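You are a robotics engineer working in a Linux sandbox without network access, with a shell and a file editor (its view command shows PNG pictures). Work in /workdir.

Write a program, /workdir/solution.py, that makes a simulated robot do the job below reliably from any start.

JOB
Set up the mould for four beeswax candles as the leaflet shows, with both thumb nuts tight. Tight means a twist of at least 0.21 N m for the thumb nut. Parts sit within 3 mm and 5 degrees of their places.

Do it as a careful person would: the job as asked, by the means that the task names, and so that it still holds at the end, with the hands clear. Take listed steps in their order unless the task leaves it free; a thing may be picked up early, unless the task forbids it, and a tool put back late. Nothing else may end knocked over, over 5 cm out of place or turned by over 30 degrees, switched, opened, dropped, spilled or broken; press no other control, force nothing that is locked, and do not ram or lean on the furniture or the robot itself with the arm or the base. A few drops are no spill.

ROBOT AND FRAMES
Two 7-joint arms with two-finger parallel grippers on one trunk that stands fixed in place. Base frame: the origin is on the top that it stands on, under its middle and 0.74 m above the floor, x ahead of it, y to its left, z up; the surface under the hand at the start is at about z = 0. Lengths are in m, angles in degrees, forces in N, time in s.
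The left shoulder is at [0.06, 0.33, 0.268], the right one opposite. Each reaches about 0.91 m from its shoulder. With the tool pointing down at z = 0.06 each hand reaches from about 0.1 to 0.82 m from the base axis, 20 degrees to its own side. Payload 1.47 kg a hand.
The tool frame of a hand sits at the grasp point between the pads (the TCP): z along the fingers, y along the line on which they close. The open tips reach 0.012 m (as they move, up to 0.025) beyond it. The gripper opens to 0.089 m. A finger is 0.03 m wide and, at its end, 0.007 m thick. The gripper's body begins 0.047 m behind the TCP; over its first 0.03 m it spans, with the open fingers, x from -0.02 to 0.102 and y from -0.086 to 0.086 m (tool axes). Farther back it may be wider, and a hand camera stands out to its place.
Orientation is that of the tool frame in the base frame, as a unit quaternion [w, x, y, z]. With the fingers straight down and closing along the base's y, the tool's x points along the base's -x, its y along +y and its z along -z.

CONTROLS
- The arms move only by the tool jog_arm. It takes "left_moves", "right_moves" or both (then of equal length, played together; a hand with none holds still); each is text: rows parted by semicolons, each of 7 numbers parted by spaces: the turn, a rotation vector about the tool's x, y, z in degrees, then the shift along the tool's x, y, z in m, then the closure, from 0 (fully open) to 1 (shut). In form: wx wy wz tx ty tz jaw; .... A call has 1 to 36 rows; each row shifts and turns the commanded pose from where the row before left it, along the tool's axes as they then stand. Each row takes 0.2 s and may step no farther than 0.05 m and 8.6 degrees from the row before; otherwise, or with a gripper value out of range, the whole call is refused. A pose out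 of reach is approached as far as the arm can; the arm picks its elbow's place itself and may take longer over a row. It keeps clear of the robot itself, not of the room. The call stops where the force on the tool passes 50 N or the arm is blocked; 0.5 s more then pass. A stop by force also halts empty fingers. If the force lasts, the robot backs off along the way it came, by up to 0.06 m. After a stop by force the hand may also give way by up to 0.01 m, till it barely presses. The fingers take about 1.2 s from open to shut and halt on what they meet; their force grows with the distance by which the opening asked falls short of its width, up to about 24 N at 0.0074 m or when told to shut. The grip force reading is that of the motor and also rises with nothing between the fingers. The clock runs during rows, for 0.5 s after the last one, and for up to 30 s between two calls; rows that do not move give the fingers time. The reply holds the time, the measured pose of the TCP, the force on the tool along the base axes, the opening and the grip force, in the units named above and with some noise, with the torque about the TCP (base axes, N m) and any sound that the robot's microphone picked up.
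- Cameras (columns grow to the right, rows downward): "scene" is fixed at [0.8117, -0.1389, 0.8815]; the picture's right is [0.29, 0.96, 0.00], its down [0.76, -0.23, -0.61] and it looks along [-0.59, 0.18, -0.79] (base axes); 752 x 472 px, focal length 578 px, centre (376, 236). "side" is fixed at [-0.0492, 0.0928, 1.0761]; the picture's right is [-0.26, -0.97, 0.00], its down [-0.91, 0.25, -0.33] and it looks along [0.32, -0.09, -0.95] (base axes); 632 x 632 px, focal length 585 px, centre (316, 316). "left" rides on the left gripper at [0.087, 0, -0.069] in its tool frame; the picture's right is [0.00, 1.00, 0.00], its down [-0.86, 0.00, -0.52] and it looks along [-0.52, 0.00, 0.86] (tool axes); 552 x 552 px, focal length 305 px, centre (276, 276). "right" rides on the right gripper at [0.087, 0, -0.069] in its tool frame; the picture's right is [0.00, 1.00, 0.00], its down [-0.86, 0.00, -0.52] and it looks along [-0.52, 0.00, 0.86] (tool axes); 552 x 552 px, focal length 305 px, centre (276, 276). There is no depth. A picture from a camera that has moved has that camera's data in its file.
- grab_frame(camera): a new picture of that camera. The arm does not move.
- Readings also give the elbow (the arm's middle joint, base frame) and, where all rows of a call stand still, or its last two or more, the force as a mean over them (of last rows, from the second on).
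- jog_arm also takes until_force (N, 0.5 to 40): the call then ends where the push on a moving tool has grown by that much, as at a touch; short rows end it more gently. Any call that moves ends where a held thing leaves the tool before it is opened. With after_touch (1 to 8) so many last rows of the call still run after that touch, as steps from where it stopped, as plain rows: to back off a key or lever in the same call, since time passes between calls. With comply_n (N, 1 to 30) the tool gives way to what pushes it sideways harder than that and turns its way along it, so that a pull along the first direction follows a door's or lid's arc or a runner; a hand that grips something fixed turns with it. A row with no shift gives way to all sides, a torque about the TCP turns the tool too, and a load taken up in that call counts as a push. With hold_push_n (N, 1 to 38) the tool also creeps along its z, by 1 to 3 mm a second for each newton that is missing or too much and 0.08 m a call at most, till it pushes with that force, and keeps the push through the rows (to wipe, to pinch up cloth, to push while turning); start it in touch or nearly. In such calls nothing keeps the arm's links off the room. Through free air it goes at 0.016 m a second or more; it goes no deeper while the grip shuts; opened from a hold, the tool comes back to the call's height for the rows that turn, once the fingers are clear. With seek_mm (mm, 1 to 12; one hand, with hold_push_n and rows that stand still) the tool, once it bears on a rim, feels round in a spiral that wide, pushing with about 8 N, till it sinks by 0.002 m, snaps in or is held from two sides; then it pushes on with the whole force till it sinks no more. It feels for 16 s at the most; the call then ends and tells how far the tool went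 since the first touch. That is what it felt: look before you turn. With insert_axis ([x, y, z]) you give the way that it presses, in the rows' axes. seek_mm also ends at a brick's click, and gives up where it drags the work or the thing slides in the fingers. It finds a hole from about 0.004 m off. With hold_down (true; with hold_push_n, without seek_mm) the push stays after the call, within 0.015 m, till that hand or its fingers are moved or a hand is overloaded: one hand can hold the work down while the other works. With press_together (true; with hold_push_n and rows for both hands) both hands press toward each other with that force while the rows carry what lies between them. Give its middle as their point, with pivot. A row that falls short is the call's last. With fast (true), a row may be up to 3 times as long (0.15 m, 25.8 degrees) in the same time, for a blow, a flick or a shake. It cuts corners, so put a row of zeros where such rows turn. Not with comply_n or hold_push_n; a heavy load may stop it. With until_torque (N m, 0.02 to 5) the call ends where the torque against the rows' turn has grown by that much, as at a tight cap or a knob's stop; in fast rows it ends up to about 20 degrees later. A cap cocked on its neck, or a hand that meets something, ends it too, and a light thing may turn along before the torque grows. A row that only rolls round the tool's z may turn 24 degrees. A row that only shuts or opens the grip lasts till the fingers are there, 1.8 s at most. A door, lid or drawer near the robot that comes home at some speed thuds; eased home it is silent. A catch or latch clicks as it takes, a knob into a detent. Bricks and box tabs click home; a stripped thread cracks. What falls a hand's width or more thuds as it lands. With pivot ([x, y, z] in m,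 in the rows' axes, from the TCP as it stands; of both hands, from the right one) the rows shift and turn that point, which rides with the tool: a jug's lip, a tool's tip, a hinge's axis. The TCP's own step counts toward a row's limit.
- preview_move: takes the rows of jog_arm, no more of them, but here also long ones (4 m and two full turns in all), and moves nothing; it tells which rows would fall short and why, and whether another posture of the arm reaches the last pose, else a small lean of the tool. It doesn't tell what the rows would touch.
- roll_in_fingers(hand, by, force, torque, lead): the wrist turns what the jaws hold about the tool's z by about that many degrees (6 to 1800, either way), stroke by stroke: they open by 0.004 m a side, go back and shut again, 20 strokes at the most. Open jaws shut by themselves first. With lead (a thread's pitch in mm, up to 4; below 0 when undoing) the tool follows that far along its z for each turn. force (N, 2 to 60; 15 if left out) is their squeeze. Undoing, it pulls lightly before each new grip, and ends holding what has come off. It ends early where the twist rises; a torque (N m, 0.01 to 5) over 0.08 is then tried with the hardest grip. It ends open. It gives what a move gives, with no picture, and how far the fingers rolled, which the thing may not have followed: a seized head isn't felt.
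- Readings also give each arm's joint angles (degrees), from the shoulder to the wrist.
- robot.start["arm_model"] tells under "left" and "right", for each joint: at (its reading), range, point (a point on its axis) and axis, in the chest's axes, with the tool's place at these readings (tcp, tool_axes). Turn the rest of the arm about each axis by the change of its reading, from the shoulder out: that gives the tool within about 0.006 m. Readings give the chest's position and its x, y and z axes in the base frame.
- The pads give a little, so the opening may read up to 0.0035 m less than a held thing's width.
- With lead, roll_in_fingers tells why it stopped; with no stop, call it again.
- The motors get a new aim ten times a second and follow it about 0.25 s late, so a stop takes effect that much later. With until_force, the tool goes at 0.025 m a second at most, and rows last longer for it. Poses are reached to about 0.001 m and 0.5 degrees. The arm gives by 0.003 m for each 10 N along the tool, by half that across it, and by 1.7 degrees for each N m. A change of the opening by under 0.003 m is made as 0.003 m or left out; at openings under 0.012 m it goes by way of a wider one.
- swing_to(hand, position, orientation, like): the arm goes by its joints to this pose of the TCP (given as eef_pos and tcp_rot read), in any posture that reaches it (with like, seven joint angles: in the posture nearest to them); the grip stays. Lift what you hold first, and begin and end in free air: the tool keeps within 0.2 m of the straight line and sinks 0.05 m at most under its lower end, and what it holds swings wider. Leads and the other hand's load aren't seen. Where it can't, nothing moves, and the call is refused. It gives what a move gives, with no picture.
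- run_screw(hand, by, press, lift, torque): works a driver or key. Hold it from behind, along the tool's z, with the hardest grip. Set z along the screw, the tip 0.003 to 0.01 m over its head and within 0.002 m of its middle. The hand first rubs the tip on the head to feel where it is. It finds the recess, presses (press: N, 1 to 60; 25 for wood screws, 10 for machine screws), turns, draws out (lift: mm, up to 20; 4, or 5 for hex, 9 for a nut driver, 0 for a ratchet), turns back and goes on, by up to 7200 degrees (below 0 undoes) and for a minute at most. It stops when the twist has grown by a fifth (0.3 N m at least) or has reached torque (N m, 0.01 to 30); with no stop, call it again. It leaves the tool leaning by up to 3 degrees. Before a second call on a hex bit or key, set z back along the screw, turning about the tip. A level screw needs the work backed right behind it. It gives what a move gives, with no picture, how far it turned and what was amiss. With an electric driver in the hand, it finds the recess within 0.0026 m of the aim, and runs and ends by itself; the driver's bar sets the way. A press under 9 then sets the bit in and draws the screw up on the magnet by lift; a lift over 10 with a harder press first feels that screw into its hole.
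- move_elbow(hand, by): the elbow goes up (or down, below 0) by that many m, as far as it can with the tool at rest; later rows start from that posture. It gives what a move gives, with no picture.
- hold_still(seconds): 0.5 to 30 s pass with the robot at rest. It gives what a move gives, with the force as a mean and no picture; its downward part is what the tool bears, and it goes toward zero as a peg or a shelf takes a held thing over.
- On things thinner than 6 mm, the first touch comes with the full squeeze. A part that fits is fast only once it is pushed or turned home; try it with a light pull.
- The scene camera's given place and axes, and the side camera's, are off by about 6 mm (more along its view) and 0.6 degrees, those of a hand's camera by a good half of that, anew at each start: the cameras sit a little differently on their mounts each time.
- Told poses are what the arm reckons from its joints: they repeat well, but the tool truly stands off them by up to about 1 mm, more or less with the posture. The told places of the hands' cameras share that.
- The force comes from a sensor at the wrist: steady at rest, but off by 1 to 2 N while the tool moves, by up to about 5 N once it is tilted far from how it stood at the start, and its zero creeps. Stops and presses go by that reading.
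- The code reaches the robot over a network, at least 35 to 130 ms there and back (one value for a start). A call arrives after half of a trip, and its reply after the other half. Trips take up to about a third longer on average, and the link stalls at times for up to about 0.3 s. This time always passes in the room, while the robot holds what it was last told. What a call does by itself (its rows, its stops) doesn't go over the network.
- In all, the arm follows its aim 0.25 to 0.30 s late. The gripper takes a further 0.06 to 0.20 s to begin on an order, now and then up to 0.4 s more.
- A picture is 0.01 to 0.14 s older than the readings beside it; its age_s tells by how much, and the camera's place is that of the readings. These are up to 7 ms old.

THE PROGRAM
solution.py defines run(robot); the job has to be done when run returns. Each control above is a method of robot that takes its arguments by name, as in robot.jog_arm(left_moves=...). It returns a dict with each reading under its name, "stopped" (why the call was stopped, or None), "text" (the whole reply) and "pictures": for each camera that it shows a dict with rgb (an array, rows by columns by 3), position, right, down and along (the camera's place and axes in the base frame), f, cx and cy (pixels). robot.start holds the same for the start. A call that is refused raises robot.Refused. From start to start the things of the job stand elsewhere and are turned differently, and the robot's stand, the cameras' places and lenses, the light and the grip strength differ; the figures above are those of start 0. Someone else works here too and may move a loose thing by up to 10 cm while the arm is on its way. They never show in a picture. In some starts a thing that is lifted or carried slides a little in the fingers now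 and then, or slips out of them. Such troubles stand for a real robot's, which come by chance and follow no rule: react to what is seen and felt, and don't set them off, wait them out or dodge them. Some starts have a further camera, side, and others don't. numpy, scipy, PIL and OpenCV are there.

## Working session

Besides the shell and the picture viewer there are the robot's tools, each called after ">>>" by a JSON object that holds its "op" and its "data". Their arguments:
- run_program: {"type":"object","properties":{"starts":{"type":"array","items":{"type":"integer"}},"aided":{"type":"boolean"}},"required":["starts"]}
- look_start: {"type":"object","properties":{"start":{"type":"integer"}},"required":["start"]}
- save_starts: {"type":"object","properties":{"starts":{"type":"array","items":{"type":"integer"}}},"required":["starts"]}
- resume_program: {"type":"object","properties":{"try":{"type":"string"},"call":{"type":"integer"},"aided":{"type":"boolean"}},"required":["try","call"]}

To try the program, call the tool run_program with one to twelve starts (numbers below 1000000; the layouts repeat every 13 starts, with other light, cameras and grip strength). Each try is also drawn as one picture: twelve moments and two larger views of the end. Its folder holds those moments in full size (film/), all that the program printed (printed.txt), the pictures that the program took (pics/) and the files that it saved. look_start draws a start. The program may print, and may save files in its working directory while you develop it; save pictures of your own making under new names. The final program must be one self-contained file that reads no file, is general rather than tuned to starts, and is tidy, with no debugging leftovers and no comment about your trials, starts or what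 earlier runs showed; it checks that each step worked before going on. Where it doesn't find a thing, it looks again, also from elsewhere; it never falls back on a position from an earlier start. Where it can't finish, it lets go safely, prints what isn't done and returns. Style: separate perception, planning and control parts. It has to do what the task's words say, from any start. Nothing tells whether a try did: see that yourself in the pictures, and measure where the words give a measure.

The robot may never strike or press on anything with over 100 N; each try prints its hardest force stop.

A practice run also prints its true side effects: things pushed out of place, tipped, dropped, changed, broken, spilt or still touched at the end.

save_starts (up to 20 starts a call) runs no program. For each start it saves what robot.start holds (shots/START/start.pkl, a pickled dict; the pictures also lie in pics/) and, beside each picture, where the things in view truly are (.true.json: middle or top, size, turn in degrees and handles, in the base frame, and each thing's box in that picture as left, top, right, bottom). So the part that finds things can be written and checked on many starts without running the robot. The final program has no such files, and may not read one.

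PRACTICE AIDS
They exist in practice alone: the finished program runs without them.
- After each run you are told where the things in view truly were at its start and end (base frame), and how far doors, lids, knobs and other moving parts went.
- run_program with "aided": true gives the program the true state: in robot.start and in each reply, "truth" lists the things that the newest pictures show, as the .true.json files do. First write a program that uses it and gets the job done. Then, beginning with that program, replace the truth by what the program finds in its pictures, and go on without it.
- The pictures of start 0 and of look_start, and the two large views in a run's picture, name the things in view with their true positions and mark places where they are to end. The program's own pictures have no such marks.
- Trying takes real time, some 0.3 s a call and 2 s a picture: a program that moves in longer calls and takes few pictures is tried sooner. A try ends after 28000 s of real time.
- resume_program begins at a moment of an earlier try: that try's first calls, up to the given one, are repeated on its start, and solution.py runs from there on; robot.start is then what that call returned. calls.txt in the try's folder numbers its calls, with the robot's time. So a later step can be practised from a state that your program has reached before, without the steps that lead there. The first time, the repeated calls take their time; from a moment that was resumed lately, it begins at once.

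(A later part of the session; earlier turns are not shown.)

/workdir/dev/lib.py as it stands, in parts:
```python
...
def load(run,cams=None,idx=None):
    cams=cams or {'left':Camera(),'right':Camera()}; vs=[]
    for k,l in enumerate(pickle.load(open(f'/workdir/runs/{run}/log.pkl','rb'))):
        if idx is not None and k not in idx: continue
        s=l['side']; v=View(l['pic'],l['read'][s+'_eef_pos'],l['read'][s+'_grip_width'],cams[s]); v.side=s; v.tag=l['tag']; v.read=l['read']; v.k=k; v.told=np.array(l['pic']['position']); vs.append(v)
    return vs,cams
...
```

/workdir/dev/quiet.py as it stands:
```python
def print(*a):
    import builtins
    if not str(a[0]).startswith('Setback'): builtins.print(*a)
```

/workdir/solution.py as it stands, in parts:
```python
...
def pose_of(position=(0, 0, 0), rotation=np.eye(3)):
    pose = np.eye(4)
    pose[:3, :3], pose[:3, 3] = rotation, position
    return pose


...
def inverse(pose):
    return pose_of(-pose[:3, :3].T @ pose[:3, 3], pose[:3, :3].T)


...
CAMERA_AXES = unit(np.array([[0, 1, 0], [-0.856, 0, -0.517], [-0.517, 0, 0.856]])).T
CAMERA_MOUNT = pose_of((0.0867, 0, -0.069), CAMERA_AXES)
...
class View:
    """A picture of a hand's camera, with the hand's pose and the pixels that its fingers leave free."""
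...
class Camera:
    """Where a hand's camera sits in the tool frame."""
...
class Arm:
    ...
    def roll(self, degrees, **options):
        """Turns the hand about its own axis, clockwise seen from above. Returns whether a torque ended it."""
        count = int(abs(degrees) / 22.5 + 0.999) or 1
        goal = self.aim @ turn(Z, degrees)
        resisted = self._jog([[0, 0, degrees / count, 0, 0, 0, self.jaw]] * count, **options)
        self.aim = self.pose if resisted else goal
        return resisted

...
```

View /workdir/v/b116.png

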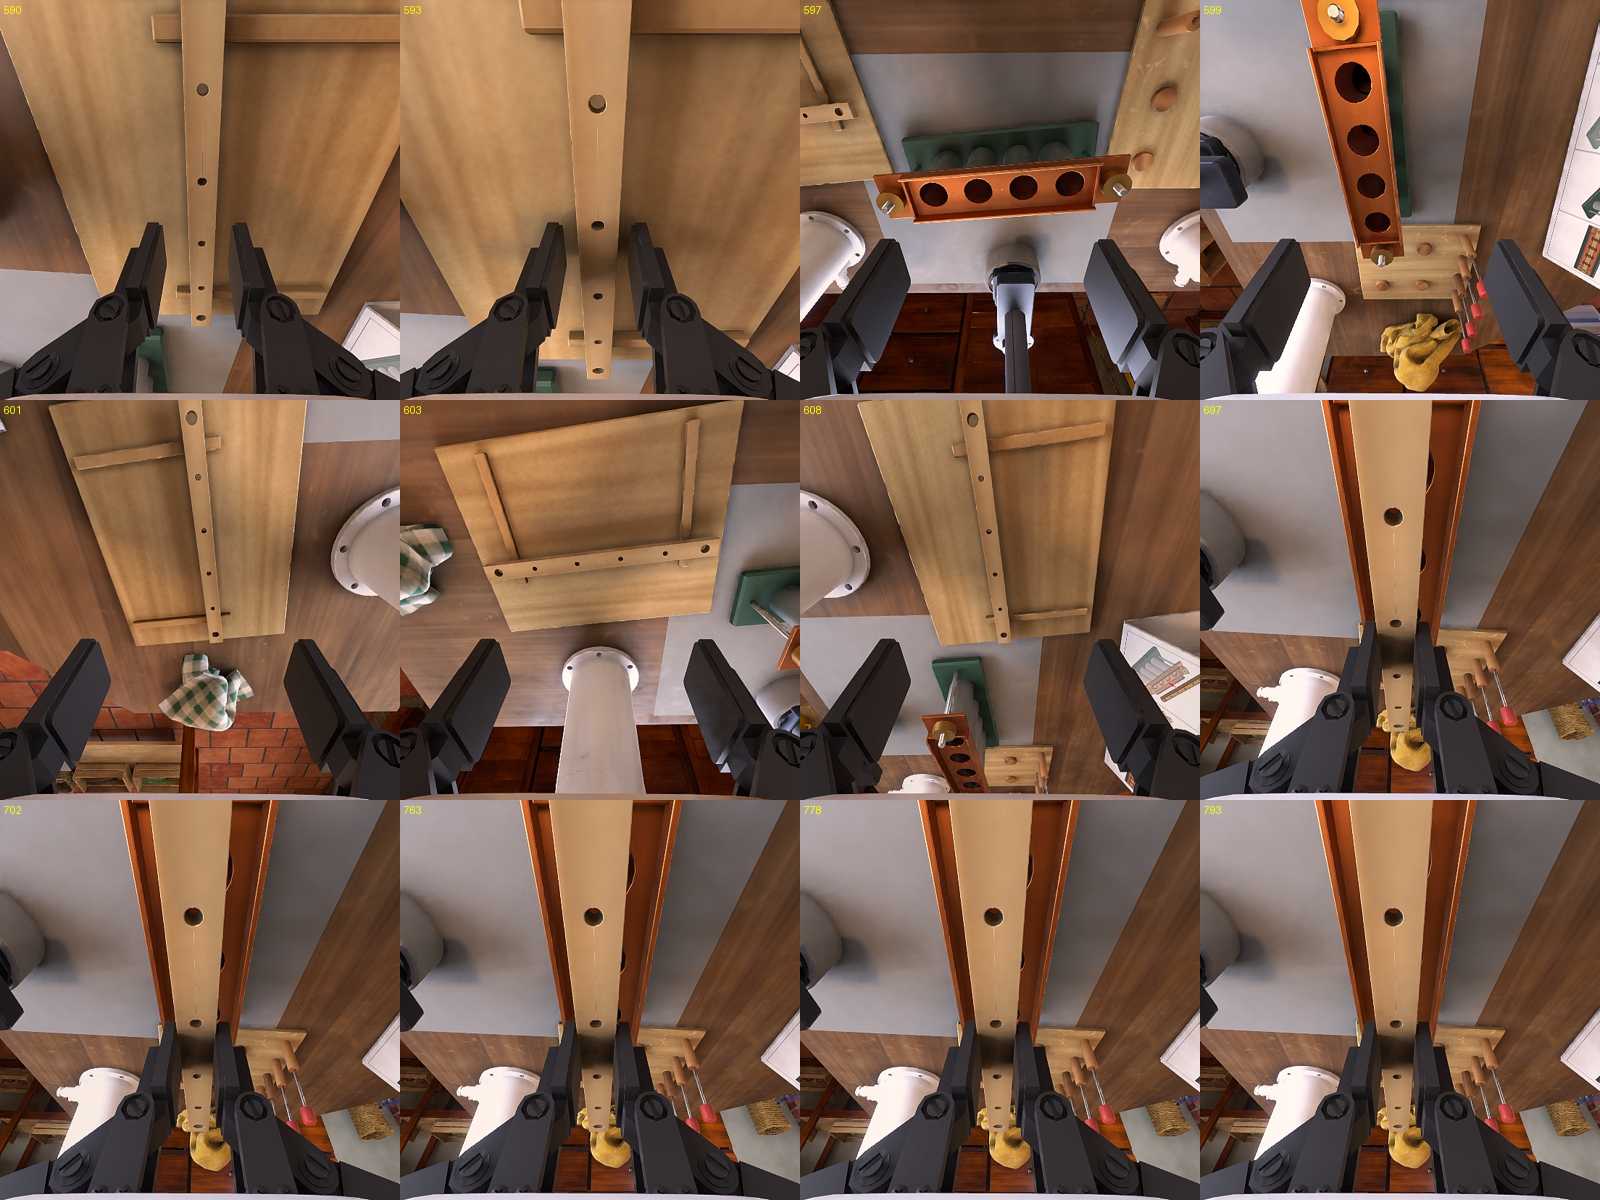

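```bash
cd /workdir && cp solution.py final_v8.py && dev/build.sh dev/quiet.py && sed -n 1,210p src/30_vision.py
```

```text
built 2036

# ======================================================================================
# Perception: pictures, and the fitting of shapes to their edges
# ======================================================================================
CAMERA_AXES = unit(np.array([[0, 1, 0], [-0.856, 0, -0.517], [-0.517, 0, 0.856]])).T
CAMERA_MOUNT = pose_of((0.0867, 0, -0.069), CAMERA_AXES)
GRIPPER_BODY_ROW = 475
REMAP_ROWS = 30000
RED = np.array([0.7, -0.7, 0], np.float32)


def sample(image, pixels):
    """Bilinear samples at an array of (column, row) pairs that has two leading axes."""
    batches = np.array_split(np.asarray(pixels, np.float32), len(pixels) // REMAP_ROWS + 1)
    return np.concatenate([cv2.remap(image, batch[..., 0], batch[..., 1], cv2.INTER_LINEAR) for batch in batches])


def edge_field(image, faint):
    """Edge directions as (cos, sin) of the doubled normal angle; long at clear edges."""
    image = cv2.GaussianBlur(image, (0, 0), 0.8)
    gx, gy = (cv2.Sobel(image, cv2.CV_32F, *order) / 8 for order in ((1, 0), (0, 1)))
    xx, yy, xy = (gx * gx).sum(2), (gy * gy).sum(2), (gx * gy).sum(2)
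    nearby = cv2.GaussianBlur(xx + yy, (0, 0), 2.0)
    return np.dstack([xx - yy, 2 * xy]) / (0.5 * (xx + yy) + 0.5 * nearby + faint ** 2)[..., None]


class View:
    """A picture of a hand's camera, with the hand's pose and the pixels that its fingers leave free."""

    def __init__(self, picture, tcp, opening, camera):
        left, _, right = np.linalg.svd(np.column_stack([picture[k] for k in ('right', 'down', 'along')]))
        self.hand = pose_of(tcp, left @ right @ CAMERA_AXES.T)
        self.camera = camera
        self.focal = float(picture['f'])
        self.centre = np.array([picture['cx'], picture['cy']], np.float32) - 0.5
        self.image = picture['rgb']
        self.tones = np.log(np.float32(self.image) + 12)
        self.free = self._free_pixels(opening)
        self.field = edge_field(self.tones, 0.03) * self.free[..., None]

    def _free_pixels(self, opening):
        free = np.zeros(self.image.shape[:2], np.uint8)
        free[3:GRIPPER_BODY_ROW, 3:-3] = 1
        inner, tip = opening / 2 - 0.0003, finger_reach(opening) + 0.001
        pad = [(0.015, inner, tip), (0.015, inner + 0.008, tip), (0.015, inner + 0.014, tip - 0.012),
               (0.015, inner, tip - 0.05), (0.015, inner + 0.017, tip - 0.05)]
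        link = [(0.016, inner + 0.002, tip - 0.036), (0.016, inner + 0.021, tip - 0.03),
                (0.02, 0.009, -0.047), (0.02, inner / 2 + 0.05, -0.047)]
        for corners in (pad, link):
            for side in (-1, 1):
                points = np.vstack([np.array(corners) * (x, side, 1) for x in (-1, 1)])
                pixels = self.pixels(carried(inverse(self.camera.mount), points))
                cv2.fillConvexPoly(free, cv2.convexHull(np.rint(pixels).astype(np.int32)), 0)
        return free.astype(np.float32)

    @property
    def eye(self):
        return self.hand @ self.camera.mount

    def moved(self, change):
        """The same picture, as if the hand had stood elsewhere by that change."""
        return self._changed(hand=change @ self.hand)

    def without(self, shape, pose):
        """The same picture, leaving out what a shape at that pose hides."""
        covered = np.zeros_like(self.free)
        for piece in [shape] + shape.windows:
            hull = cv2.convexHull(np.rint(self.project(carried(pose, piece.corners()))).astype(np.int32))
            cv2.fillConvexPoly(covered, hull, int(piece is shape))
        covered = cv2.dilate(covered, np.ones((7, 7)))
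        return self._changed(free=self.free * (1 - covered), field=self.field * (1 - covered)[..., None])

    def blurred(self, pixels):
        return self._changed(field=cv2.GaussianBlur(self.field, (0, 0), pixels)) if pixels else self

    def _changed(self, **fields):
        view = object.__new__(View)
        view.__dict__.update(self.__dict__, **fields)
        return view

    def pixels(self, camera_points):
        return camera_points[..., :2] / np.maximum(camera_points[..., 2:], 0.005) * self.focal + self.centre

    def project(self, points):
        return self.pixels(carried(inverse(self.eye), points))

    def shows(self, pixels):
        return sample(self.free, pixels[None])[0] > 0.99

    def outline(self, shape, pose):
        """The shape's visible edge points in its own frame, their pixels and outward normals."""
        relative = inverse(self.eye) @ pose
        points, tangents, outward = shape.edges(inverse(relative)[:3, 3])
        pixels, ahead, outside = (self.pixels(carried(relative, points + 1e-4 * step))
                                  for step in (0, tangents, outward))
        normals = unit((ahead - pixels)[:, ::-1] * (1, -1))
        normals *= np.where((normals * (outside - pixels)).sum(1) < 0, -1, 1)[:, None]
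        return points, pixels, normals

    def support(self, camera_points, normals):
        """For each row of points, the sum of the edges' strengths across the normals there."""
        found, (nx, ny) = sample(self.field, self.pixels(camera_points)), normals.T
        return found[..., 0] @ (nx * nx - ny * ny) + found[..., 1] @ (2 * nx * ny)

    def nearest_edges(self, pixels, normals, reach, tint=None):
        """Where the picture's edges cross the normals, and which of them were found."""
        steps = np.arange(-reach - 2, reach + 2.01, 0.25)
        lines = pixels[:, None] + steps[:, None] * normals[:, None]
        image, across = np.float32(self.image), normals[:, None, ::-1] * (0.8, -0.8)
        profiles = sum(sample(image, lines + k * across) for k in (-1, 0, 1)) / 3
        slopes = 4 * gaussian_filter1d(profiles, 2.5, axis=1, order=1, mode='nearest')
        slopes = np.linalg.norm(slopes, axis=2) if tint is None else np.maximum(-slopes @ tint, 0)
        peaks = (slopes == maximum_filter(slopes, (1, 3))) & (np.abs(steps) <= reach)
        best = np.clip((peaks * slopes * np.exp(-0.6 * (steps / reach) ** 2)).argmax(1), 1, len(steps) - 2)
        rows = np.arange(len(pixels))
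        before, peak, after = (slopes[rows, best + k] for k in (-1, 0, 1))
        offsets = steps[best] + np.clip((before - after) / np.minimum(before - 2 * peak + after, -1e-6), -2, 2) / 8
        edges = pixels + offsets[:, None] * normals
        return edges, peaks[rows, best] & (peak > 2.5) & self.shows(edges)


class Camera:
    """Where a hand's camera sits in the tool frame."""

    def __init__(self):
        self.mount = CAMERA_MOUNT


def agreement(shape, pose, views, trials=None, blur=0):
    """How well the pictures' edges bear out the shape at each trial pose near the given one."""
    poses = pose[None] if trials is None else trials
    total, count = np.zeros(len(poses)), 0
    for view in views:
        points, pixels, normals = view.outline(shape, pose)
        shown = np.flatnonzero(view.shows(pixels)) if len(points) else []
        if len(shown) < 8:
            continue
        if trials is not None:
            shown = shown[np.linspace(0, len(shown) - 1, min(len(shown), 160)).astype(int)]
        relative = (inverse(view.eye) @ poses).astype(np.float32)
        placed = points[shown].astype(np.float32) @ relative[:, :3, :3].transpose(0, 2, 1) + relative[:, None, :3, 3]
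        total += view.blurred(blur).support(placed, normals[shown])
        count += len(shown)
    scores = total / max(count, 1)
    return scores[0] if trials is None else scores


def search(shape, pose, views, spans, about=None):
    """The pose within the spans (three shifts, three turns) that agrees best with the pictures."""
    about = pose[:3, 3] if about is None else about
    spans, random = np.array(spans, float), np.random.default_rng(0)
    stages = [(1.5, 0.12), (0.8, 0.05), (0, 0.02), (0, 0)]
    if np.count_nonzero(spans) > 3:
        stages = [(3, 0.3), (2.5, 0.2), (2, 0.15), (1.2, 0.08)] + stages[1:]
    steps = random.uniform(-1, 1, (4000, 6)) * spans
    steps[:500] *= np.linspace(0, 0.5, 500)[:, None]
    middle = pose
    for blur, spread in stages:
        trials = nudges(steps, about) @ pose
        order = np.argsort(-agreement(shape, middle, views, trials, blur))[:40]
        best, middle = steps[order], trials[order[0]]
        steps = np.clip(np.repeat(best, 30, 0) + random.normal(size=(1200, 6)) * spans * spread, -spans, spans)
        steps[:40] = best
    return middle


def match_edges(shape, placed, leeway, views, reaches, tint=None):
    """Robust least squares on the edges; placed(x, view) is the shape's pose in the camera's frame."""
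    leeway = np.array(leeway, float)
    x = np.zeros(len(leeway))
    for reach in reaches:
        matches = []
        for view in views:
            points, pixels, normals = view.outline(shape, view.eye @ placed(x * leeway, view))
            if len(points):
                edges, found = view.nearest_edges(pixels, normals, reach, tint)
                matches.append((view, points[found], edges[found], normals[found]))

        def misses(x):
            return np.concatenate([[]] + [
                ((view.pixels(carried(placed(x * leeway, view), points)) - edges) * normals).sum(1)
                for view, points, edges, normals in matches])

        slopes = np.column_stack([(misses(x + 1e-3 * step) - misses(x)) / 1e-3 for step in np.eye(len(x))])
        for _ in range(5):
            errors = misses(x)
            weighted = slopes.T / (1 + (errors / (0.2 * reach)) ** 2)
            x = x - np.linalg.solve(weighted @ slopes + np.eye(len(x)), weighted @ errors + x)
    return x * leeway


def refine(shape, pose, views, leeway, about=None, reaches=(2.5, 1.5, 1.5), tint=None):
    """The pose, moved to fit the edges; the leeway (three shifts, three turns) is its doubt."""
    about = pose[:3, 3] if about is None else about
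    step = match_edges(shape, lambda x, view: inverse(view.eye) @ nudges(x, about)[0] @ pose,
                       leeway, views, reaches, tint)
    return nudges(step, about)[0] @ pose


def calibrate(camera, foot, views):
    """Corrects the camera's mount from views of the plugs from all sides; returns the foot's pose."""
    def placed(x, view):
        return inverse(view.eye @ nudges(x[6:], np.zeros(3))[0]) @ foot @ nudges(x[:6], np.zeros(3))[0]

    leeway = [0.02, 0.02, 0.0002, 0, 0, 5] + [0.005] * 3 + [1] * 3
    x = match_edges(PLUGS, placed, leeway, views, (14, 10, 6, 3, 2, 2), RED)
    camera.mount = camera.mount @ nudges(x[6:], np.zeros(3))[0]
    return foot @ nudges(x[:6], np.zeros(3))[0]
```

>>> {"op": "run_program", "data": {"starts": [116]}}

```text
start 116: the program ran to its end; ended at 954 s after 728 calls; force stops 0; side effects: none; picture: runs/066_start116/film.png
truly, at the start (base frame, m): mould foot middle [0.215, 0.019, 0.063], turned -86.0 degrees; mould tube middle [0.208, -0.18, 0.048], turned -90.0 degrees; wick pin middle [0.358, -0.156, 0.065], turned -90.0 degrees; mould tube middle [0.208, -0.28, 0.048], turned -90.0 degrees; wick pin middle [0.358, -0.206, 0.065], turned -90.0 degrees; mould tube middle [0.288, -0.18, 0.048], turned -90.0 degrees; wick pin middle [0.357, -0.255, 0.065], turned -90.0 degrees; mould tube middle [0.288, -0.28, 0.048], turned -90.0 degrees; wick pin middle [0.357, -0.306, 0.065], turned -90.0 degrees; pouring pan middle [0.341, 0.332, 0.025], turned -85.0 degrees; wick bar middle [0.27, 0.325, 0.021], turned -85.0 degrees; thumb nut middle [0.205, 0.37, 0.015], turned -85.0 degrees; thumb nut middle [0.214, 0.27, 0.015], turned -85.0 degrees; mould leaflet middle [0.576, 0.018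, 0.133], turned -82.0 degrees; mould tube board middle [0.273, -0.23, 0.027], turned -90.0 degrees; mould pan board middle [0.282, 0.326, 0.008], turned -85.0 degrees
truly, at the end (base frame, m): mould foot middle [0.214, 0.02, 0.063], turned -85.0 degrees; mould tube middle [0.215, -0.004, 0.056], turned 139.0 degrees; wick pin middle [0.219, -0.053, 0.085], turned -87.0 degrees; mould tube middle [0.22, -0.052, 0.056], turned 167.0 degrees; wick pin middle [0.215, -0.006, 0.085], turned -86.0 degrees; mould tube middle [0.208, 0.091, 0.056], turned 152.0 degrees; wick pin middle [0.211, 0.042, 0.085], turned -85.0 degrees; mould tube middle [0.211, 0.044, 0.056], turned 172.0 degrees; wick pin middle [0.207, 0.09, 0.085], turned -85.0 degrees; pouring pan middle [0.213, 0.02, 0.104], turned -85.0 degrees; wick bar middle [0.213, 0.019, 0.119], turned -85.0 degrees; thumb nut middle [0.223, -0.094, 0.107], turned -143.0 degrees; thumb nut middle [0.204, 0.133, 0.107], turned -71.0 degrees; yellow t-shirt middle [0.287, -0.485, 0.033], its own corners (two of the hem, then the upper outer ends) [[0.29, -0.551, 0.002], [0.292, -0.495, 0.001], [0.385, -0.457, 0.001], [0.209, -0.543, 0.006]], the middle of its top edge [0.293, -0.403, 0.002], 20% lying open; mould pan board middle [0.282, 0.326, 0.008], turned -85.0 degrees; mould tube board middle [0.273, -0.23, 0.027], turned -90.0 degrees
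The mould is set up.
end t 953.9
```

```bash
cd /workdir && awk '/bar/ && !s{s=1} s' runs/066_start116/trace.txt | awk '/plan .*bar/{s=1} s' | head -30 | cut -c1-200; echo; sed -n 1,310p src/35_find.py
```

```text
t800 p67 plan  bar:uprR[266 326  21]t0e1.09h1.0 [left 0.018 -0.005 0 180 0 0 False]
t807 p68 see <0.5 -2.5 0.0|0.0 0.0 0.2> 1.26 0.98 1.26
t810 p69 see <0.2 -0.2 0.0|0.0 0.0 -0.1> 1.05 0.96 0.95
t812 p69 took wick bar left <267.5 326.9 35.8|120.9 133.3 0.5> 17.9 27.7
t817 p70 hold <-0.2 -0.2 -0.3|0.0 -0.0 0.0> 1.24
t817 p70 mould <0.5 -1.2 0.0|0.0 0.0 0.4> 0.94
t819 p71 hold <0.0 -0.0 0.0|0.0 0.0 -0.0> 1.3
t819 p71 mould <-0.3 1.1 0.0|0.0 0.0 0.0> 0.84
t822 p71 lined up <0.2 -0.9 14.3|0.1 -0.2 0.3>
t823 p71 entry False <0.8 -0.9 -6.4|-0.1 -0.2 0.3>
t824 p71 down True -0.8 [0.  0.  0.5]
t827 p72 seated wick bar <-0.0 0.2 -0.7|0.0 0.0 0.2> 1.21 0.98
t827 p72 CK 10 8
t827 p72 plan  pin:uprR[ 357 -157   65]t0e0.64h0.7 [right 0.015 0.092 0 90 0 0 False]
t835 p73 see <0.1 0.2 0.0|0.0 0.0 0.0> 0.87 0.7 0.87
t838 p74 see <0.2 -0.2 0.0|0.0 0.0 0.0> 0.9 0.58 0.98
t840 p74 took wick pin right <356.5 -156.4 124.9|-127.4 127.0 0.2> 14.8 27.9
t843 p75 hold <0.5 -0.6 -0.0|-0.2 -0.3 -0.0> 1.12
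t843 p75 mould <2.1 -0.7 0.0|0.0 0.0 -0.1> 0.9
t846 p76 hold <-0.1 0.0 0.0|-0.0 0.1 -0.0> 1.22
t846 p76 mould <0.4 0.5 0.0|0.0 0.0 0.0> 0.97
t848 p76 lined up <0.7 -0.1 99.6|-0.0 0.1 0.0>
t850 p76 entry False <0.1 -0.3 -5.3|-0.0 0.1 0.0>
t854 p76 down True 4.2 [ 0.4 -0.6  0.8]
t857 p77 seated wick pin <-0.5 -0.4 0.2|0.0 0.0 -0.5> 0.94 0.72
t857 p77 CK 11 9
t857 p77 plan  pin:uprR[ 357 -207   65]t0e0.58h0.8 [right 0.015 0.092 0 90 0 0 False]
t862 p78 see <0.5 -0.5 0.0|0.0 0.0 0.0> 0.78 0.72 0.78
t864 p79 see <0.1 -0.1 0.0|0.0 0.0 0.0> 0.84 0.58 0.93
t866 p79 took wick pin right <357.2 -207.4 124.8|127.5 -127.1 0.0> 14.8 27.4


# ======================================================================================
# Perception: finding the parts
# ======================================================================================
MAP_PIXEL = 1.25 * MM


def likeness(tones, hue):
    misses = (tones[..., 0] - tones[..., 1] - hue[0]) ** 2 + (tones[..., 1] - tones[..., 2] - hue[1]) ** 2
    return np.exp(-(misses / 0.24 ** 2) ** 1.5)


def hue_shown(shape, pose, views):
    """The share of the shape's patches that have its hue in the pictures."""
    if shape.hue is None:
        return 1.0
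    shares = []
    for view in views:
        pixels = view.project(carried(pose, shape.patches))
        shares.extend(likeness(sample(view.tones, pixels[None])[0], shape.hue)[view.shows(pixels)])
    return np.mean(shares) if shares else 0.0


def level_map(views, corner, size, level, hue):
    """Edges and likeness to a hue on a level plane, as all the pictures show it together."""
    grid = np.stack(np.meshgrid(np.arange(size[0]), np.arange(size[1]), [0]), -1)[:, :, 0] * MAP_PIXEL
    total, count = np.zeros((size[1], size[0], 3), np.float32), 0
    for view in views:
        pixels = view.project(grid + (*corner, level))
        tones, shown = sample(view.tones, pixels), cv2.erode(sample(view.free, pixels), np.ones((5, 5)))
        tinted = likeness(tones, hue) if hue else 0 * shown
        total += np.dstack([edge_field(tones, 0.03), tinted]) * shown[..., None]
        count += shown
    return cv2.GaussianBlur(total / np.maximum(count, min(len(views), 1.3))[..., None], (0, 0), 0.8)


def level_template(shape, pose, level):
    points, tangents, _ = shape.edges(carried(inverse(pose), 5 * Z))
    points, tangents = carried(pose, points), tangents @ pose[:3, :3].T
    flat = (np.abs(points[:, 2] - level) < 0.005) & (np.abs(tangents[:, 2]) < 0.5)
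    points, (tx, ty, _) = points[flat], tangents[flat].T
    half = int(np.linalg.norm(points[:, :2], axis=1).max() / MAP_PIXEL) + 3
    template = np.zeros((2 * half + 1, 2 * half + 1, 3), np.float32)
    columns, rows = (np.rint(points[:, :2] / MAP_PIXEL).astype(int) + half).T
    np.add.at(template, (rows, columns), np.column_stack([ty * ty - tx * tx, -2 * tx * ty, 0 * tx]) / len(tx))
    if shape.hue:
        columns, rows = (np.rint(carried(pose, shape.patches)[:, :2] / MAP_PIXEL).astype(int) + half).T
        np.add.at(template, (rows, columns, 2), 0.5 / len(rows))
    return template


def candidates(shape, rest, level, yaws, views, middle, span, count):
    """Likely poses of a shape that rests in the given way, within a span of the middle."""
    size = np.rint(2 * np.array(span) / MAP_PIXEL).astype(int)
    corner = np.array(middle[:2]) - span
    margin = len(level_template(shape, turn(Z, yaws[0]) @ rest, level)) // 2
    plane = level_map(views, corner - margin * MAP_PIXEL, size + 2 * margin, level, shape.hue)
    best = best_yaws = -np.inf
    for yaw in yaws:
        scores = cv2.matchTemplate(plane, level_template(shape, turn(Z, yaw) @ rest, level), cv2.TM_CCORR)
        best, best_yaws = np.maximum(scores, best), np.where(scores > best, yaw, best_yaws)
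    rows, columns = np.nonzero(best == maximum_filter(best, 13))
    order = np.argsort(-best[rows, columns])[:count]
    return [shift(*(corner + MAP_PIXEL * np.array([column, row]))) @ turn(Z, best_yaws[row, column]) @ rest
            for row, column in zip(rows[order], columns[order])]


def tinted_spots(hue, views, axes, blur):
    """The points of a grid that show a hue in the pictures, and how clearly each does."""
    grid = np.stack(np.meshgrid(*axes), -1).reshape(len(axes[1]), -1, 3)
    total = count = 0
    for view in views:
        pixels = view.project(grid)
        total += sample(cv2.GaussianBlur(likeness(view.tones, hue), (0, 0), blur) * view.free, pixels)
        count += sample(view.free, pixels)
    shares = total / np.maximum(count, 2)
    return grid[shares > 0.5], shares[shares > 0.5]


def sweep(shape, pose, views, offsets):
    """How well the pictures' edges bear out the shape when it is shifted by each of the offsets."""
    total = np.zeros(len(offsets))
    for view in views:
        points, _, normals = view.outline(shape, pose)
        few = np.linspace(0, len(points) - 1, 40).astype(int)
        placed = np.float32(carried(inverse(view.eye) @ pose, points[few])) + np.float32(offsets @ view.eye[:3, :3])[:, None]
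        total += view.support(placed, normals[few])
    return total


class Thing:
    """A loose part, fitted to the pictures within a span and a tilt of a first guess."""

    def __init__(self, rest, pose, views, span, tilt=0.0):
        self.rest, self.part = rest, rest.part
        about, free = carried(pose, self.part.patches.mean(0)), not rest.racked
        spans = [span, span, span * free, tilt * free, tilt * free, max(rest.yaw_doubt, 0.4 * tilt * free)]
        leeway = [0.002, 0.002, 0.002 * free, 2 * free, 2 * free, min(rest.yaw_doubt, 3)]
        self.pose = refine(rest.looks, search(rest.looks, pose, views, spans, about), views, leeway, about)
        self.edges, self.hue = (np.mean(sorted(score(rest.looks, self.pose, [view]) for view in views)[-2:])
                                for score in (agreement, hue_shown))

    @property
    def certainty(self):
        """1 or more where the pictures prove the part."""
        return self.edges / self.rest.edges * min(1, self.hue / self.rest.hue) ** 2

    @property
    def middle(self):
        return carried(self.pose, self.part.middle)


class Level:
    """A part that rests level, or within a tilt, at one of these heights, and shows best so far above that.

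    The scores for its edges and its hue prove it.
    """

    def __init__(self, part, heights, above, yaw_step=180, edges=0.6, hue=0.6, racked=True, looks=None, tilt=8):
        self.part, self.heights, self.above, self.yaws = part, heights, above, np.arange(0, 180, yaw_step)
        self.edges, self.hue, self.racked, self.tilt = edges, hue, racked, tilt
        self.looks, self.yaw_doubt = looks or part, 1.5 * (yaw_step < 180)

    def things(self, views, middle, span):
        return [Thing(self, pose, views, 0.002 if self.racked else 0.007, self.tilt)
                for height in self.heights
                for pose in candidates(self.looks, shift(z=height), height + self.above, self.yaws,
                                       views, middle, span, 1 if self.yaw_doubt else 6)]


class Tumbled:
    """A round part that may stand, lie or lean in any way, with its patches below a height.

    It is looked for on a grid, at tilts a step apart, and in pictures blurred by so many pixels.
    """
    racked = False

    def __init__(self, part, height, grid, step, most_tilt, blur, edges, hue):
        self.part, self.height, self.grid, self.blur, self.edges, self.hue = part, height, grid, blur, edges, hue
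        self.looks, self.yaw_doubt = GREY_TUBE if part is TUBE else part, 0.6 * step
        self.turns = [turn(Z, yaw) @ turn(Y, tilt) @ shift(*-part.patches.mean(0))
                      for tilt in range(0, most_tilt + 1, step)
                      for yaw in np.linspace(0, 360, round(360 * np.sin(np.radians(tilt)) / step) or 1, endpoint=False)]

    def _guesses(self, views, middle, span):
        """The best place for each tilt in each tile of the area; the likeliest first."""
        axes = [np.arange(-reach, reach, self.grid) + centre for centre, reach in zip(middle, span)]
        spots, shares = tinted_spots(self.looks.hue, views, axes + [np.arange(0.005, self.height, self.grid)], self.blur)
        views, tiles = [view.blurred(self.blur) for view in views], (spots[:, :2] - middle[:2] + span) // 0.135 @ (1, 100)
        guesses = []
        for turned in self.turns:
            above_table = spots[:, 2] + carried(turned, self.part.corners())[:, 2].min() > -0.004
            for tile in np.unique(tiles[above_table]):
                some = above_table & (tiles == tile)
                centre = spots[some].mean(0)
                scores = sweep(self.looks, shift(*centre) @ turned, views, spots[some] - centre) * (1 + shares[some])
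                guesses.append((scores.max(), spots[some][scores.argmax()], turned))
        return sorted(guesses, key=lambda guess: -guess[0])

    def things(self, views, middle, span):
        kept = []
        for _, spot, turned in self._guesses(views, middle, span):
            if all(np.linalg.norm(spot - other) > 0.012 or turned[:3, 2] @ axis < 0.85 for other, axis, _ in kept):
                kept.append((spot, turned[:3, 2], shift(*spot) @ turned))
            if len(kept) == 16:
                break
        things = distinct(Thing(self, pose, views, 1.2 * self.grid, self.yaw_doubt) for _, _, pose in kept)
        return [self._settled(thing, views) for thing in things[:3]]

    def _settled(self, thing, views):
        """The thing with a nut's collar on the side where it shows, and level unless it clearly leans."""
        if self.part is NUT:
            thing = Thing(self, with_collar_shown(thing.pose, views), views, 0.002, 4)
        axis = thing.pose[:3, 2]
        lean = wrapped(angle_between(Z, axis), 90)
        if self.part is PIN or not 2 < abs(lean) < 20:
            return thing
        level = Thing(self, turn(unit(np.cross(axis, Z)), lean, thing.middle) @ thing.pose, views, 0.003)
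        return level if level.edges > thing.edges - 0.08 else thing


def with_collar_shown(pose, views):
    """A nut's pose, turned over if the pictures show its collar on the other side of its disc."""
    def collar(pose):
        facing = [view for view in views if carried(inverse(pose), view.eye[:3, 3])[2] < 0]
        return agreement(NUT_COLLAR, pose, facing) if facing else 0.18

    pose = refine(NUT_DISC, pose, views, [0.002] * 3 + [5] * 3, carried(pose, NUT_DISC.middle))
    trace('collar', round(collar(pose), 2), round(collar(pose @ turn(Y, 180, NUT_DISC.middle)), 2))  #DEV
    return max(pose, pose @ turn(Y, 180, NUT_DISC.middle), key=collar)


def distinct(things):
    """The most certain of the things at each spot, the most certain first."""
    kept = []
    for thing in sorted(things, key=lambda thing: -thing.certainty):
        if not any(other.part is thing.part and np.linalg.norm(other.middle - thing.middle) < 0.02 for other in kept):
            kept.append(thing)
    return kept


RACKED = (Level(TUBE, [BOARD_TOP], 0.080), Level(PIN, [BOARD_TOP], 0.112, edges=0.38, hue=0.4, looks=PIN_HEAD),
          Level(PAN, [RAIL_TOP], 0.004, 1.5, edges=0.7), Level(BAR, [RAIL_TOP], 0.010, 1, edges=0.85),
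          Level(NUT, [BOARD_TOP], 0.014))
ASTRAY = {TUBE: [Tumbled(TUBE, 0.07, 0.005, 15, 90, 3, edges=0.72, hue=0.3),
                 Level(TUBE, [BOARD_TOP], 0.080, edges=0.8, racked=False)],
          NUT: [Tumbled(NUT, 0.135, 0.0025, 18, 180, 1.3, edges=0.57, hue=0.6)],
          PIN: [Tumbled(PIN, 0.15, 0.003, 6, 108, 2, edges=0.56, hue=0.4), RACKED[1]],
          PAN: [Level(PAN, (0, 0.01, 0.02, 0.1), 0.004, 1.5, hue=0.5, racked=False)],
          BAR: [Level(BAR, (0, 0.01, 0.02, 0.112), 0.010, 1, edges=0.8, racked=False),
                Level(BAR, (0, 0.008, 0.016, 0.112), 0.018, 1, edges=0.93, racked=False, looks=BAR_ON_EDGE, tilt=3)]}


def find_things(rests, views, middle, span):
    """Loose parts that rest in these ways within a span of the middle; the most certain first."""
    return distinct(thing for rest in rests for thing in rest.things(views, np.array(middle), span))


def find_bare_foot(views, middle, span):
    """The bare foot, with its x axis towards the robot's right, or None."""
    for pose in candidates(PLUGS, np.eye(4), 0.022, np.arange(-180, 0, 2), views, middle, span, 3):
        if min(hue_shown(PLUGS, pose, views), hue_shown(FOOT, pose, views)) > 0.4:
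            return pose
    return None


def find_leaflet(views):
    """The leaflet that leans in front of the robot, or None."""
    pose, = candidates(LEAFLET, turn(X, 54), 0, np.arange(-120, -60, 1.0), views, (0.5, 0), (0.12, 0.3), 1)
    return pose if hue_shown(LEAFLET, pose, views) > 0.5 else None


def best_fit(fits):
    """The best of some (pose, score) pairs."""
    return max(fits, key=lambda fit: fit[1])


def fit_level(shape, pose, views, span):
    """A level shape's pose within a span of the given one, and how well the pictures bear it out."""
    pose = search(shape, pose, views, [span, span, 0, 0, 0, span / 0.002]) if span else pose
    pose = refine(shape, pose, views, [0.001, 0.001, 0, 0, 0, 0.5])
    return pose, agreement(shape, pose, views)


def find_mould(shapes, foot, views):
    """The foot's pose, from the best fit of the shapes that the mould may have, or None. It may have been pushed away."""
    pose, score = best_fit(fit_level(shape, foot, views, 0.003) for shape in shapes)
    if score < 0.65:
        yaws = heading(foot) + np.arange(-44, 45, 2)
        guesses = candidates(FOOT, np.eye(4), FOOT_TOP, yaws, views, foot[:2, 3], (0.12, 0.12), 5)
        pose, score = best_fit([(pose, score)] + [fit_level(shape, guess, views, 0.008)
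                                                  for guess in guesses for shape in shapes])
    trace('mould', inverse(foot) @ pose, round(score, 2))  #DEV
    return pose if score > 0.55 else None


def is_seated(place, foot, views):
    """Whether the pictures show the part at its place."""
    looks, seat = PIN_HEAD if place.part is PIN else place.part, place.pose(foot)
    poses = [refine(looks, guess, views, [0.001, 0.001, 0.002, 0, 0, 0.5])
             for guess in (seat, search(looks, seat, views, [0.0015, 0.0015, 0, 0, 0, 0.7]))]
    seen, edges = best_fit((pose, agreement(looks, pose, views) - (distance(pose, seat) > 0.003)) for pose in poses)
    hue = hue_shown(looks, seen, views)
    trace('seated', place.part.name, inverse(seat) @ seen, round(edges, 2), round(hue, 2))  #DEV
    return edges > 0.3 and hue > 0.3 if place.part is PIN else edges > 0.65


def between_pads(part, held, pads):
    """The pose that shutting the flat pads gives a part: square to them and midway between them."""
    side = Y * np.sign(held[1, 1]) if part in (PAN, BAR) else Y
    up = unit(held[:3, 2] * (1, 0, 1))
    about = carried(inverse(held), pads) * ((1, 0, 1) if part in (PAN, BAR) else Z)
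    pose = pose_of(rotation=np.column_stack([np.cross(side, up), side, up]))
    return shift(*(carried(held, about) * (1, 0, 1) - carried(pose, about))) @ pose


def find_in_hand(part, held, pads, view):
    """The held part's pose in the tool frame, and how well the picture bears it out.

    One picture hardly tells how far off a pin is, so that may only have slid along itself and turned in the pads.
    """
    views, about, still = [view.moved(inverse(view.hand @ held))], carried(inverse(held), pads), np.eye(4)
    spans, leeway = [0.012, 0, 0.012, 0, 15, 0], [0.002, 0.0005, 0.002, 0.5, 2, 0.5]
    if part is PIN:
        spans, leeway = [0, 0.001, 0.008, 1, 12, 0], [0, 0.0005, 0.002, 0.5, 2, 0]
    guesses, fits = [(still, 0.05), (search(part, still, views, spans, about), 0)], []
    if part in (PAN, BAR):
        guesses += [(search(part, pose, views, [0.003, 0.002, 0.003, 0, 2, 0.7], about), 0) for pose, _ in guesses]
    for pose, favour in guesses:
        pose = refine(part, pose, views, leeway, about)
        if part is PIN:
            pose = refine(part, leaned_to_point(pose, views), views, leeway, about, (1.5, 1.5))
        fits.append((held @ pose, agreement(part, pose, views) + favour))
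    return best_fit(fits)


def leaned_to_point(pose, views):
    """The pin's pose, turned about its head till its point lies where the pictures show it."""
    steps = np.array([[0, aside, 0, 0, lean, 0] for lean in np.arange(-8, 8.01, 0.1) for aside in (-0.0004, 0, 0.0004)])
    trials = nudges(steps, carried(pose, PIN_HEAD.middle)) @ pose
    return trials[np.argmax(agreement(PIN_POINT, pose, views, trials) - 0.01 * np.abs(steps[:, 4]))]


def held_at_height(hand, held, camera, height):
    """The held pin's pose, moved along the camera's line of sight till its point is at the height that was felt."""
    sight = carried(held, PIN_HEAD.middle) - camera.mount[:3, 3]
    return shift(*sight * (height - (hand @ held)[2, 3]) / (hand[2, :3] @ sight)) @ held
```

```bash
cd /workdir && cat runs/065_start116/pics/624_left.json; echo; ls dev; cat > dev/a116.py <<'E'
import sys,json,glob,pickle,os
sys.path.insert(0,'/workdir')
from solution import *
import solution as S
from PIL import Image
log=pickle.load(open('runs/066_start116/log.pkl','rb'))
ck=pickle.load(open('runs/066_start116/ck.pkl','rb'))
cam=Camera(); cam.mount=log[70]['mount']
def view(n,opening):
    j=json.load(open(f'runs/065_start116/pics/{n}_left.json')); j['rgb']=np.array(Image.open(f'runs/065_start116/pics/{n}_left.png').convert('RGB'))
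    R=np.column_stack([j[k] for k in('right','down','along')])@CAMERA_AXES.T
    return View(j,np.array(j['position'])-R@CAMERA_MOUNT[:3,3],opening,cam)
f=S._f
if __name__=='__main__':
    print(f(ck[9]['foot']),f(ck[10]['foot']),f(log[71]['held']))
    names=sorted(int(os.path.basename(p)[:3]) for p in glob.glob('runs/065_start116/pics/*_left.png'))
    for n in [n for n in names if 585<n<900]:
        v=view(n,0.018); print(n,f(inverse(ck[10]['foot'])@v.hand))
    for k in (68,69,70,71): print(k,f(inverse(ck[10]['foot'])@pose_of(log[k]['read']['left_eef_pos'],Rotation.from_quat(np.roll(log[k]['read']['left_tcp_rot'],-1)).as_matrix())))
E
python3 dev/a116.py
```

```text
{"position": [0.2047, 0.1243, 0.2155], "right": [0.9966, 0.0822, -0.005], "down": [0.0631, -0.7236, 0.6873], "along": [0.0528, -0.6853, -0.7263], "f": 305.0, "cx": 276.0, "cy": 276.0, "age_s": 0.032}
base.py
base2.py
base3.py
build.sh
cal.pkl
chaos.py
ck.py
d1.py
edit.py
ev.py
f.py
k1.py
k2.py
k3.py
k4.py
k5.py
k6.py
k7.py
k8.py
kin.py
last.sh
lib.py
m1.py
m2.py
m3.py
m4.py
m5.py
m6.py
meas.py
mem.py
mk.sh
model.py
mont.py
nutlib.py
p1.py
p10.py
p2.py
p3.py
p4.py
p5.py
p6.py
p7.py
p8.py
p9.py
pinfit.py
q1.py
q2.py
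q3.py
q4.py
q5.py
q6.py
q7.py
q8.py
quiet.py
scan2.py
scan_test.py
see.py
shim.py
state.py
strays.py
t.sh
t1.py
t10.py
t11.py
t12.py
t13.py
t14.py
t15.py
t16.py
t17.py
t18.py
t19.py
t2.py
t3.py
t4.py
t5.py
t6.py
t7.py
t8.py
t9.py
t_cover.py
t_pan.py
t_rack.py
t_strays.py
tagm.py
walls.py
x.py
x1.py
x2.py
<213.4 21.0 -0.0|0.0 0.0 -85.2> <213.3 20.9 -0.0|0.0 0.0 -84.8> <-0.6 0.2 20.0|-180.0 0.0 -0.3>
590 <-298.5 79.9 77.0|-1.0 179.8 -0.1>
593 <-299.4 82.5 36.7|-1.1 179.8 0.0>
597 <0.7 30.4 240.6|132.9 121.2 0.2>
599 <0.3 30.8 241.3|-8.2 -179.8 -0.2>
601 <-297.0 89.6 190.3|179.6 -10.2 -0.3>
603 <-296.7 89.4 190.7|134.3 119.7 0.2>
608 <-297.0 89.6 190.9|10.0 179.6 -0.3>
613 <-302.3 81.7 84.7|-0.7 168.2 -1.2>
616 <-304.0 83.2 44.3|-0.8 168.1 -2.2>
621 <-5.2 110.3 199.6|0.2 168.3 0.2>
624 <-4.4 -0.3 166.5|0.7 167.7 -0.5>
629 <-3.5 -0.5 166.0|0.7 167.7 -0.5>
634 <-3.6 -0.3 166.7|0.7 168.0 -0.0>
639 <-2.8 0.6 167.1|0.7 168.0 -0.1>
644 <-3.5 0.3 166.2|0.6 167.6 -0.4>
646 <-1.3 -0.2 166.2|1.4 168.0 -0.1>
652 <-2.6 -0.6 166.1|0.4 168.0 -0.0>
657 <-4.4 -1.1 165.9|0.4 168.0 -0.0>
662 <-4.4 -0.4 166.4|-0.5 167.8 -1.0>
664 <-3.2 -0.1 166.2|1.1 168.0 -0.1>
671 <-4.8 110.0 198.7|0.0 167.8 -0.5>
674 <-4.3 0.2 165.7|0.5 167.8 -0.5>
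679 <-5.3 0.0 165.8|0.5 167.8 -0.6>
684 <-4.5 -0.3 166.4|0.5 168.2 -0.2>
689 <-4.0 0.6 166.1|0.5 167.8 -0.5>
691 <-3.1 -1.4 165.9|0.5 167.8 -0.5>
697 <-4.9 -1.0 166.0|0.4 168.3 -0.7>
702 <-4.9 -0.6 166.4|0.4 168.3 -0.7>
704 <-8.9 -0.6 166.3|0.4 167.6 -0.5>
706 <-6.5 -0.9 165.8|0.4 167.6 -0.5>
711 <-6.9 -0.5 166.3|0.5 167.6 -0.5>
716 <-5.8 -0.1 165.6|-0.2 168.0 0.0>
718 <-5.1 -0.5 166.3|1.2 167.6 -0.5>
720 <-7.6 -0.0 166.3|1.2 167.6 -0.5>
727 <-5.1 109.8 199.1|0.6 167.8 -0.3>
730 <-4.2 -0.1 165.7|0.4 168.1 -0.7>
735 <-3.2 -0.2 165.7|0.4 168.1 -0.7>
740 <-2.3 -0.4 166.3|0.5 167.8 -0.1>
746 <-2.8 1.0 165.6|0.4 168.0 -0.7>
748 <-2.7 -1.4 165.1|0.4 168.0 -0.7>
753 <-3.1 -1.7 166.1|0.5 167.9 -0.7>
758 <-4.2 0.0 165.8|0.5 167.9 -0.7>
763 <-5.9 -1.7 166.0|0.5 167.6 -0.0>
768 <-5.2 -0.9 166.6|-0.3 167.9 -0.6>
775 <-5.4 109.2 198.3|0.3 167.8 -0.3>
778 <-4.8 -0.6 165.7|0.2 167.7 -0.2>
783 <-3.5 -0.4 165.7|0.2 167.7 -0.2>
788 <-2.0 -0.1 165.1|0.2 168.0 -0.8>
793 <-2.1 0.7 165.7|0.3 167.8 -0.2>
795 <-4.0 -1.2 165.6|0.2 167.7 -0.2>
801 <-3.2 -1.9 166.0|0.3 167.7 -0.2>
806 <-3.1 -0.1 165.4|0.2 167.7 -0.2>
808 <-6.1 -0.2 165.4|0.8 168.0 -0.8>
813 <-6.5 -0.0 166.4|0.1 168.0 -0.8>
818 <-4.8 0.1 165.9|-0.6 167.3 -0.4>
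825 <-5.9 109.8 198.8|0.4 167.4 -0.6>
828 <-4.5 -0.8 165.6|0.3 167.5 -0.5>
833 <-4.2 0.1 165.3|0.3 167.5 -0.5>
838 <-3.4 0.2 165.9|0.3 167.5 -0.5>
843 <-3.2 0.4 165.8|0.3 167.5 -0.5>
848 <-3.3 -1.5 165.5|0.3 167.5 -0.5>
854 <-2.3 -0.7 165.5|0.3 167.5 -0.5>
856 <-4.6 -0.7 165.1|0.3 167.5 -0.5>
861 <-4.3 -0.1 165.4|0.3 167.8 -0.0>
866 <-3.4 -1.3 165.2|-0.4 167.8 0.0>
868 <-3.4 -0.9 165.0|1.0 167.8 -0.1>
875 <-1.6 109.8 198.4|0.2 167.5 -0.6>
878 <-4.6 -0.4 165.0|0.2 167.6 -0.5>
883 <-3.6 -0.6 165.9|0.2 167.6 -0.6>
888 <-2.9 0.5 165.7|0.3 167.3 0.1>
890 <-5.2 0.6 165.5|0.3 167.6 -0.5>
897 <-4.9 0.4 201.0|0.3 167.6 -0.6>
68 <-299.5 79.5 76.0|0.6 -179.9 -0.1>
69 <-299.9 81.5 35.7|0.6 -179.8 -0.1>
70 <0.4 109.8 194.6|-0.1 -179.8 -0.4>
71 <0.0 -1.7 156.9|-0.4 -179.6 -0.2>
```

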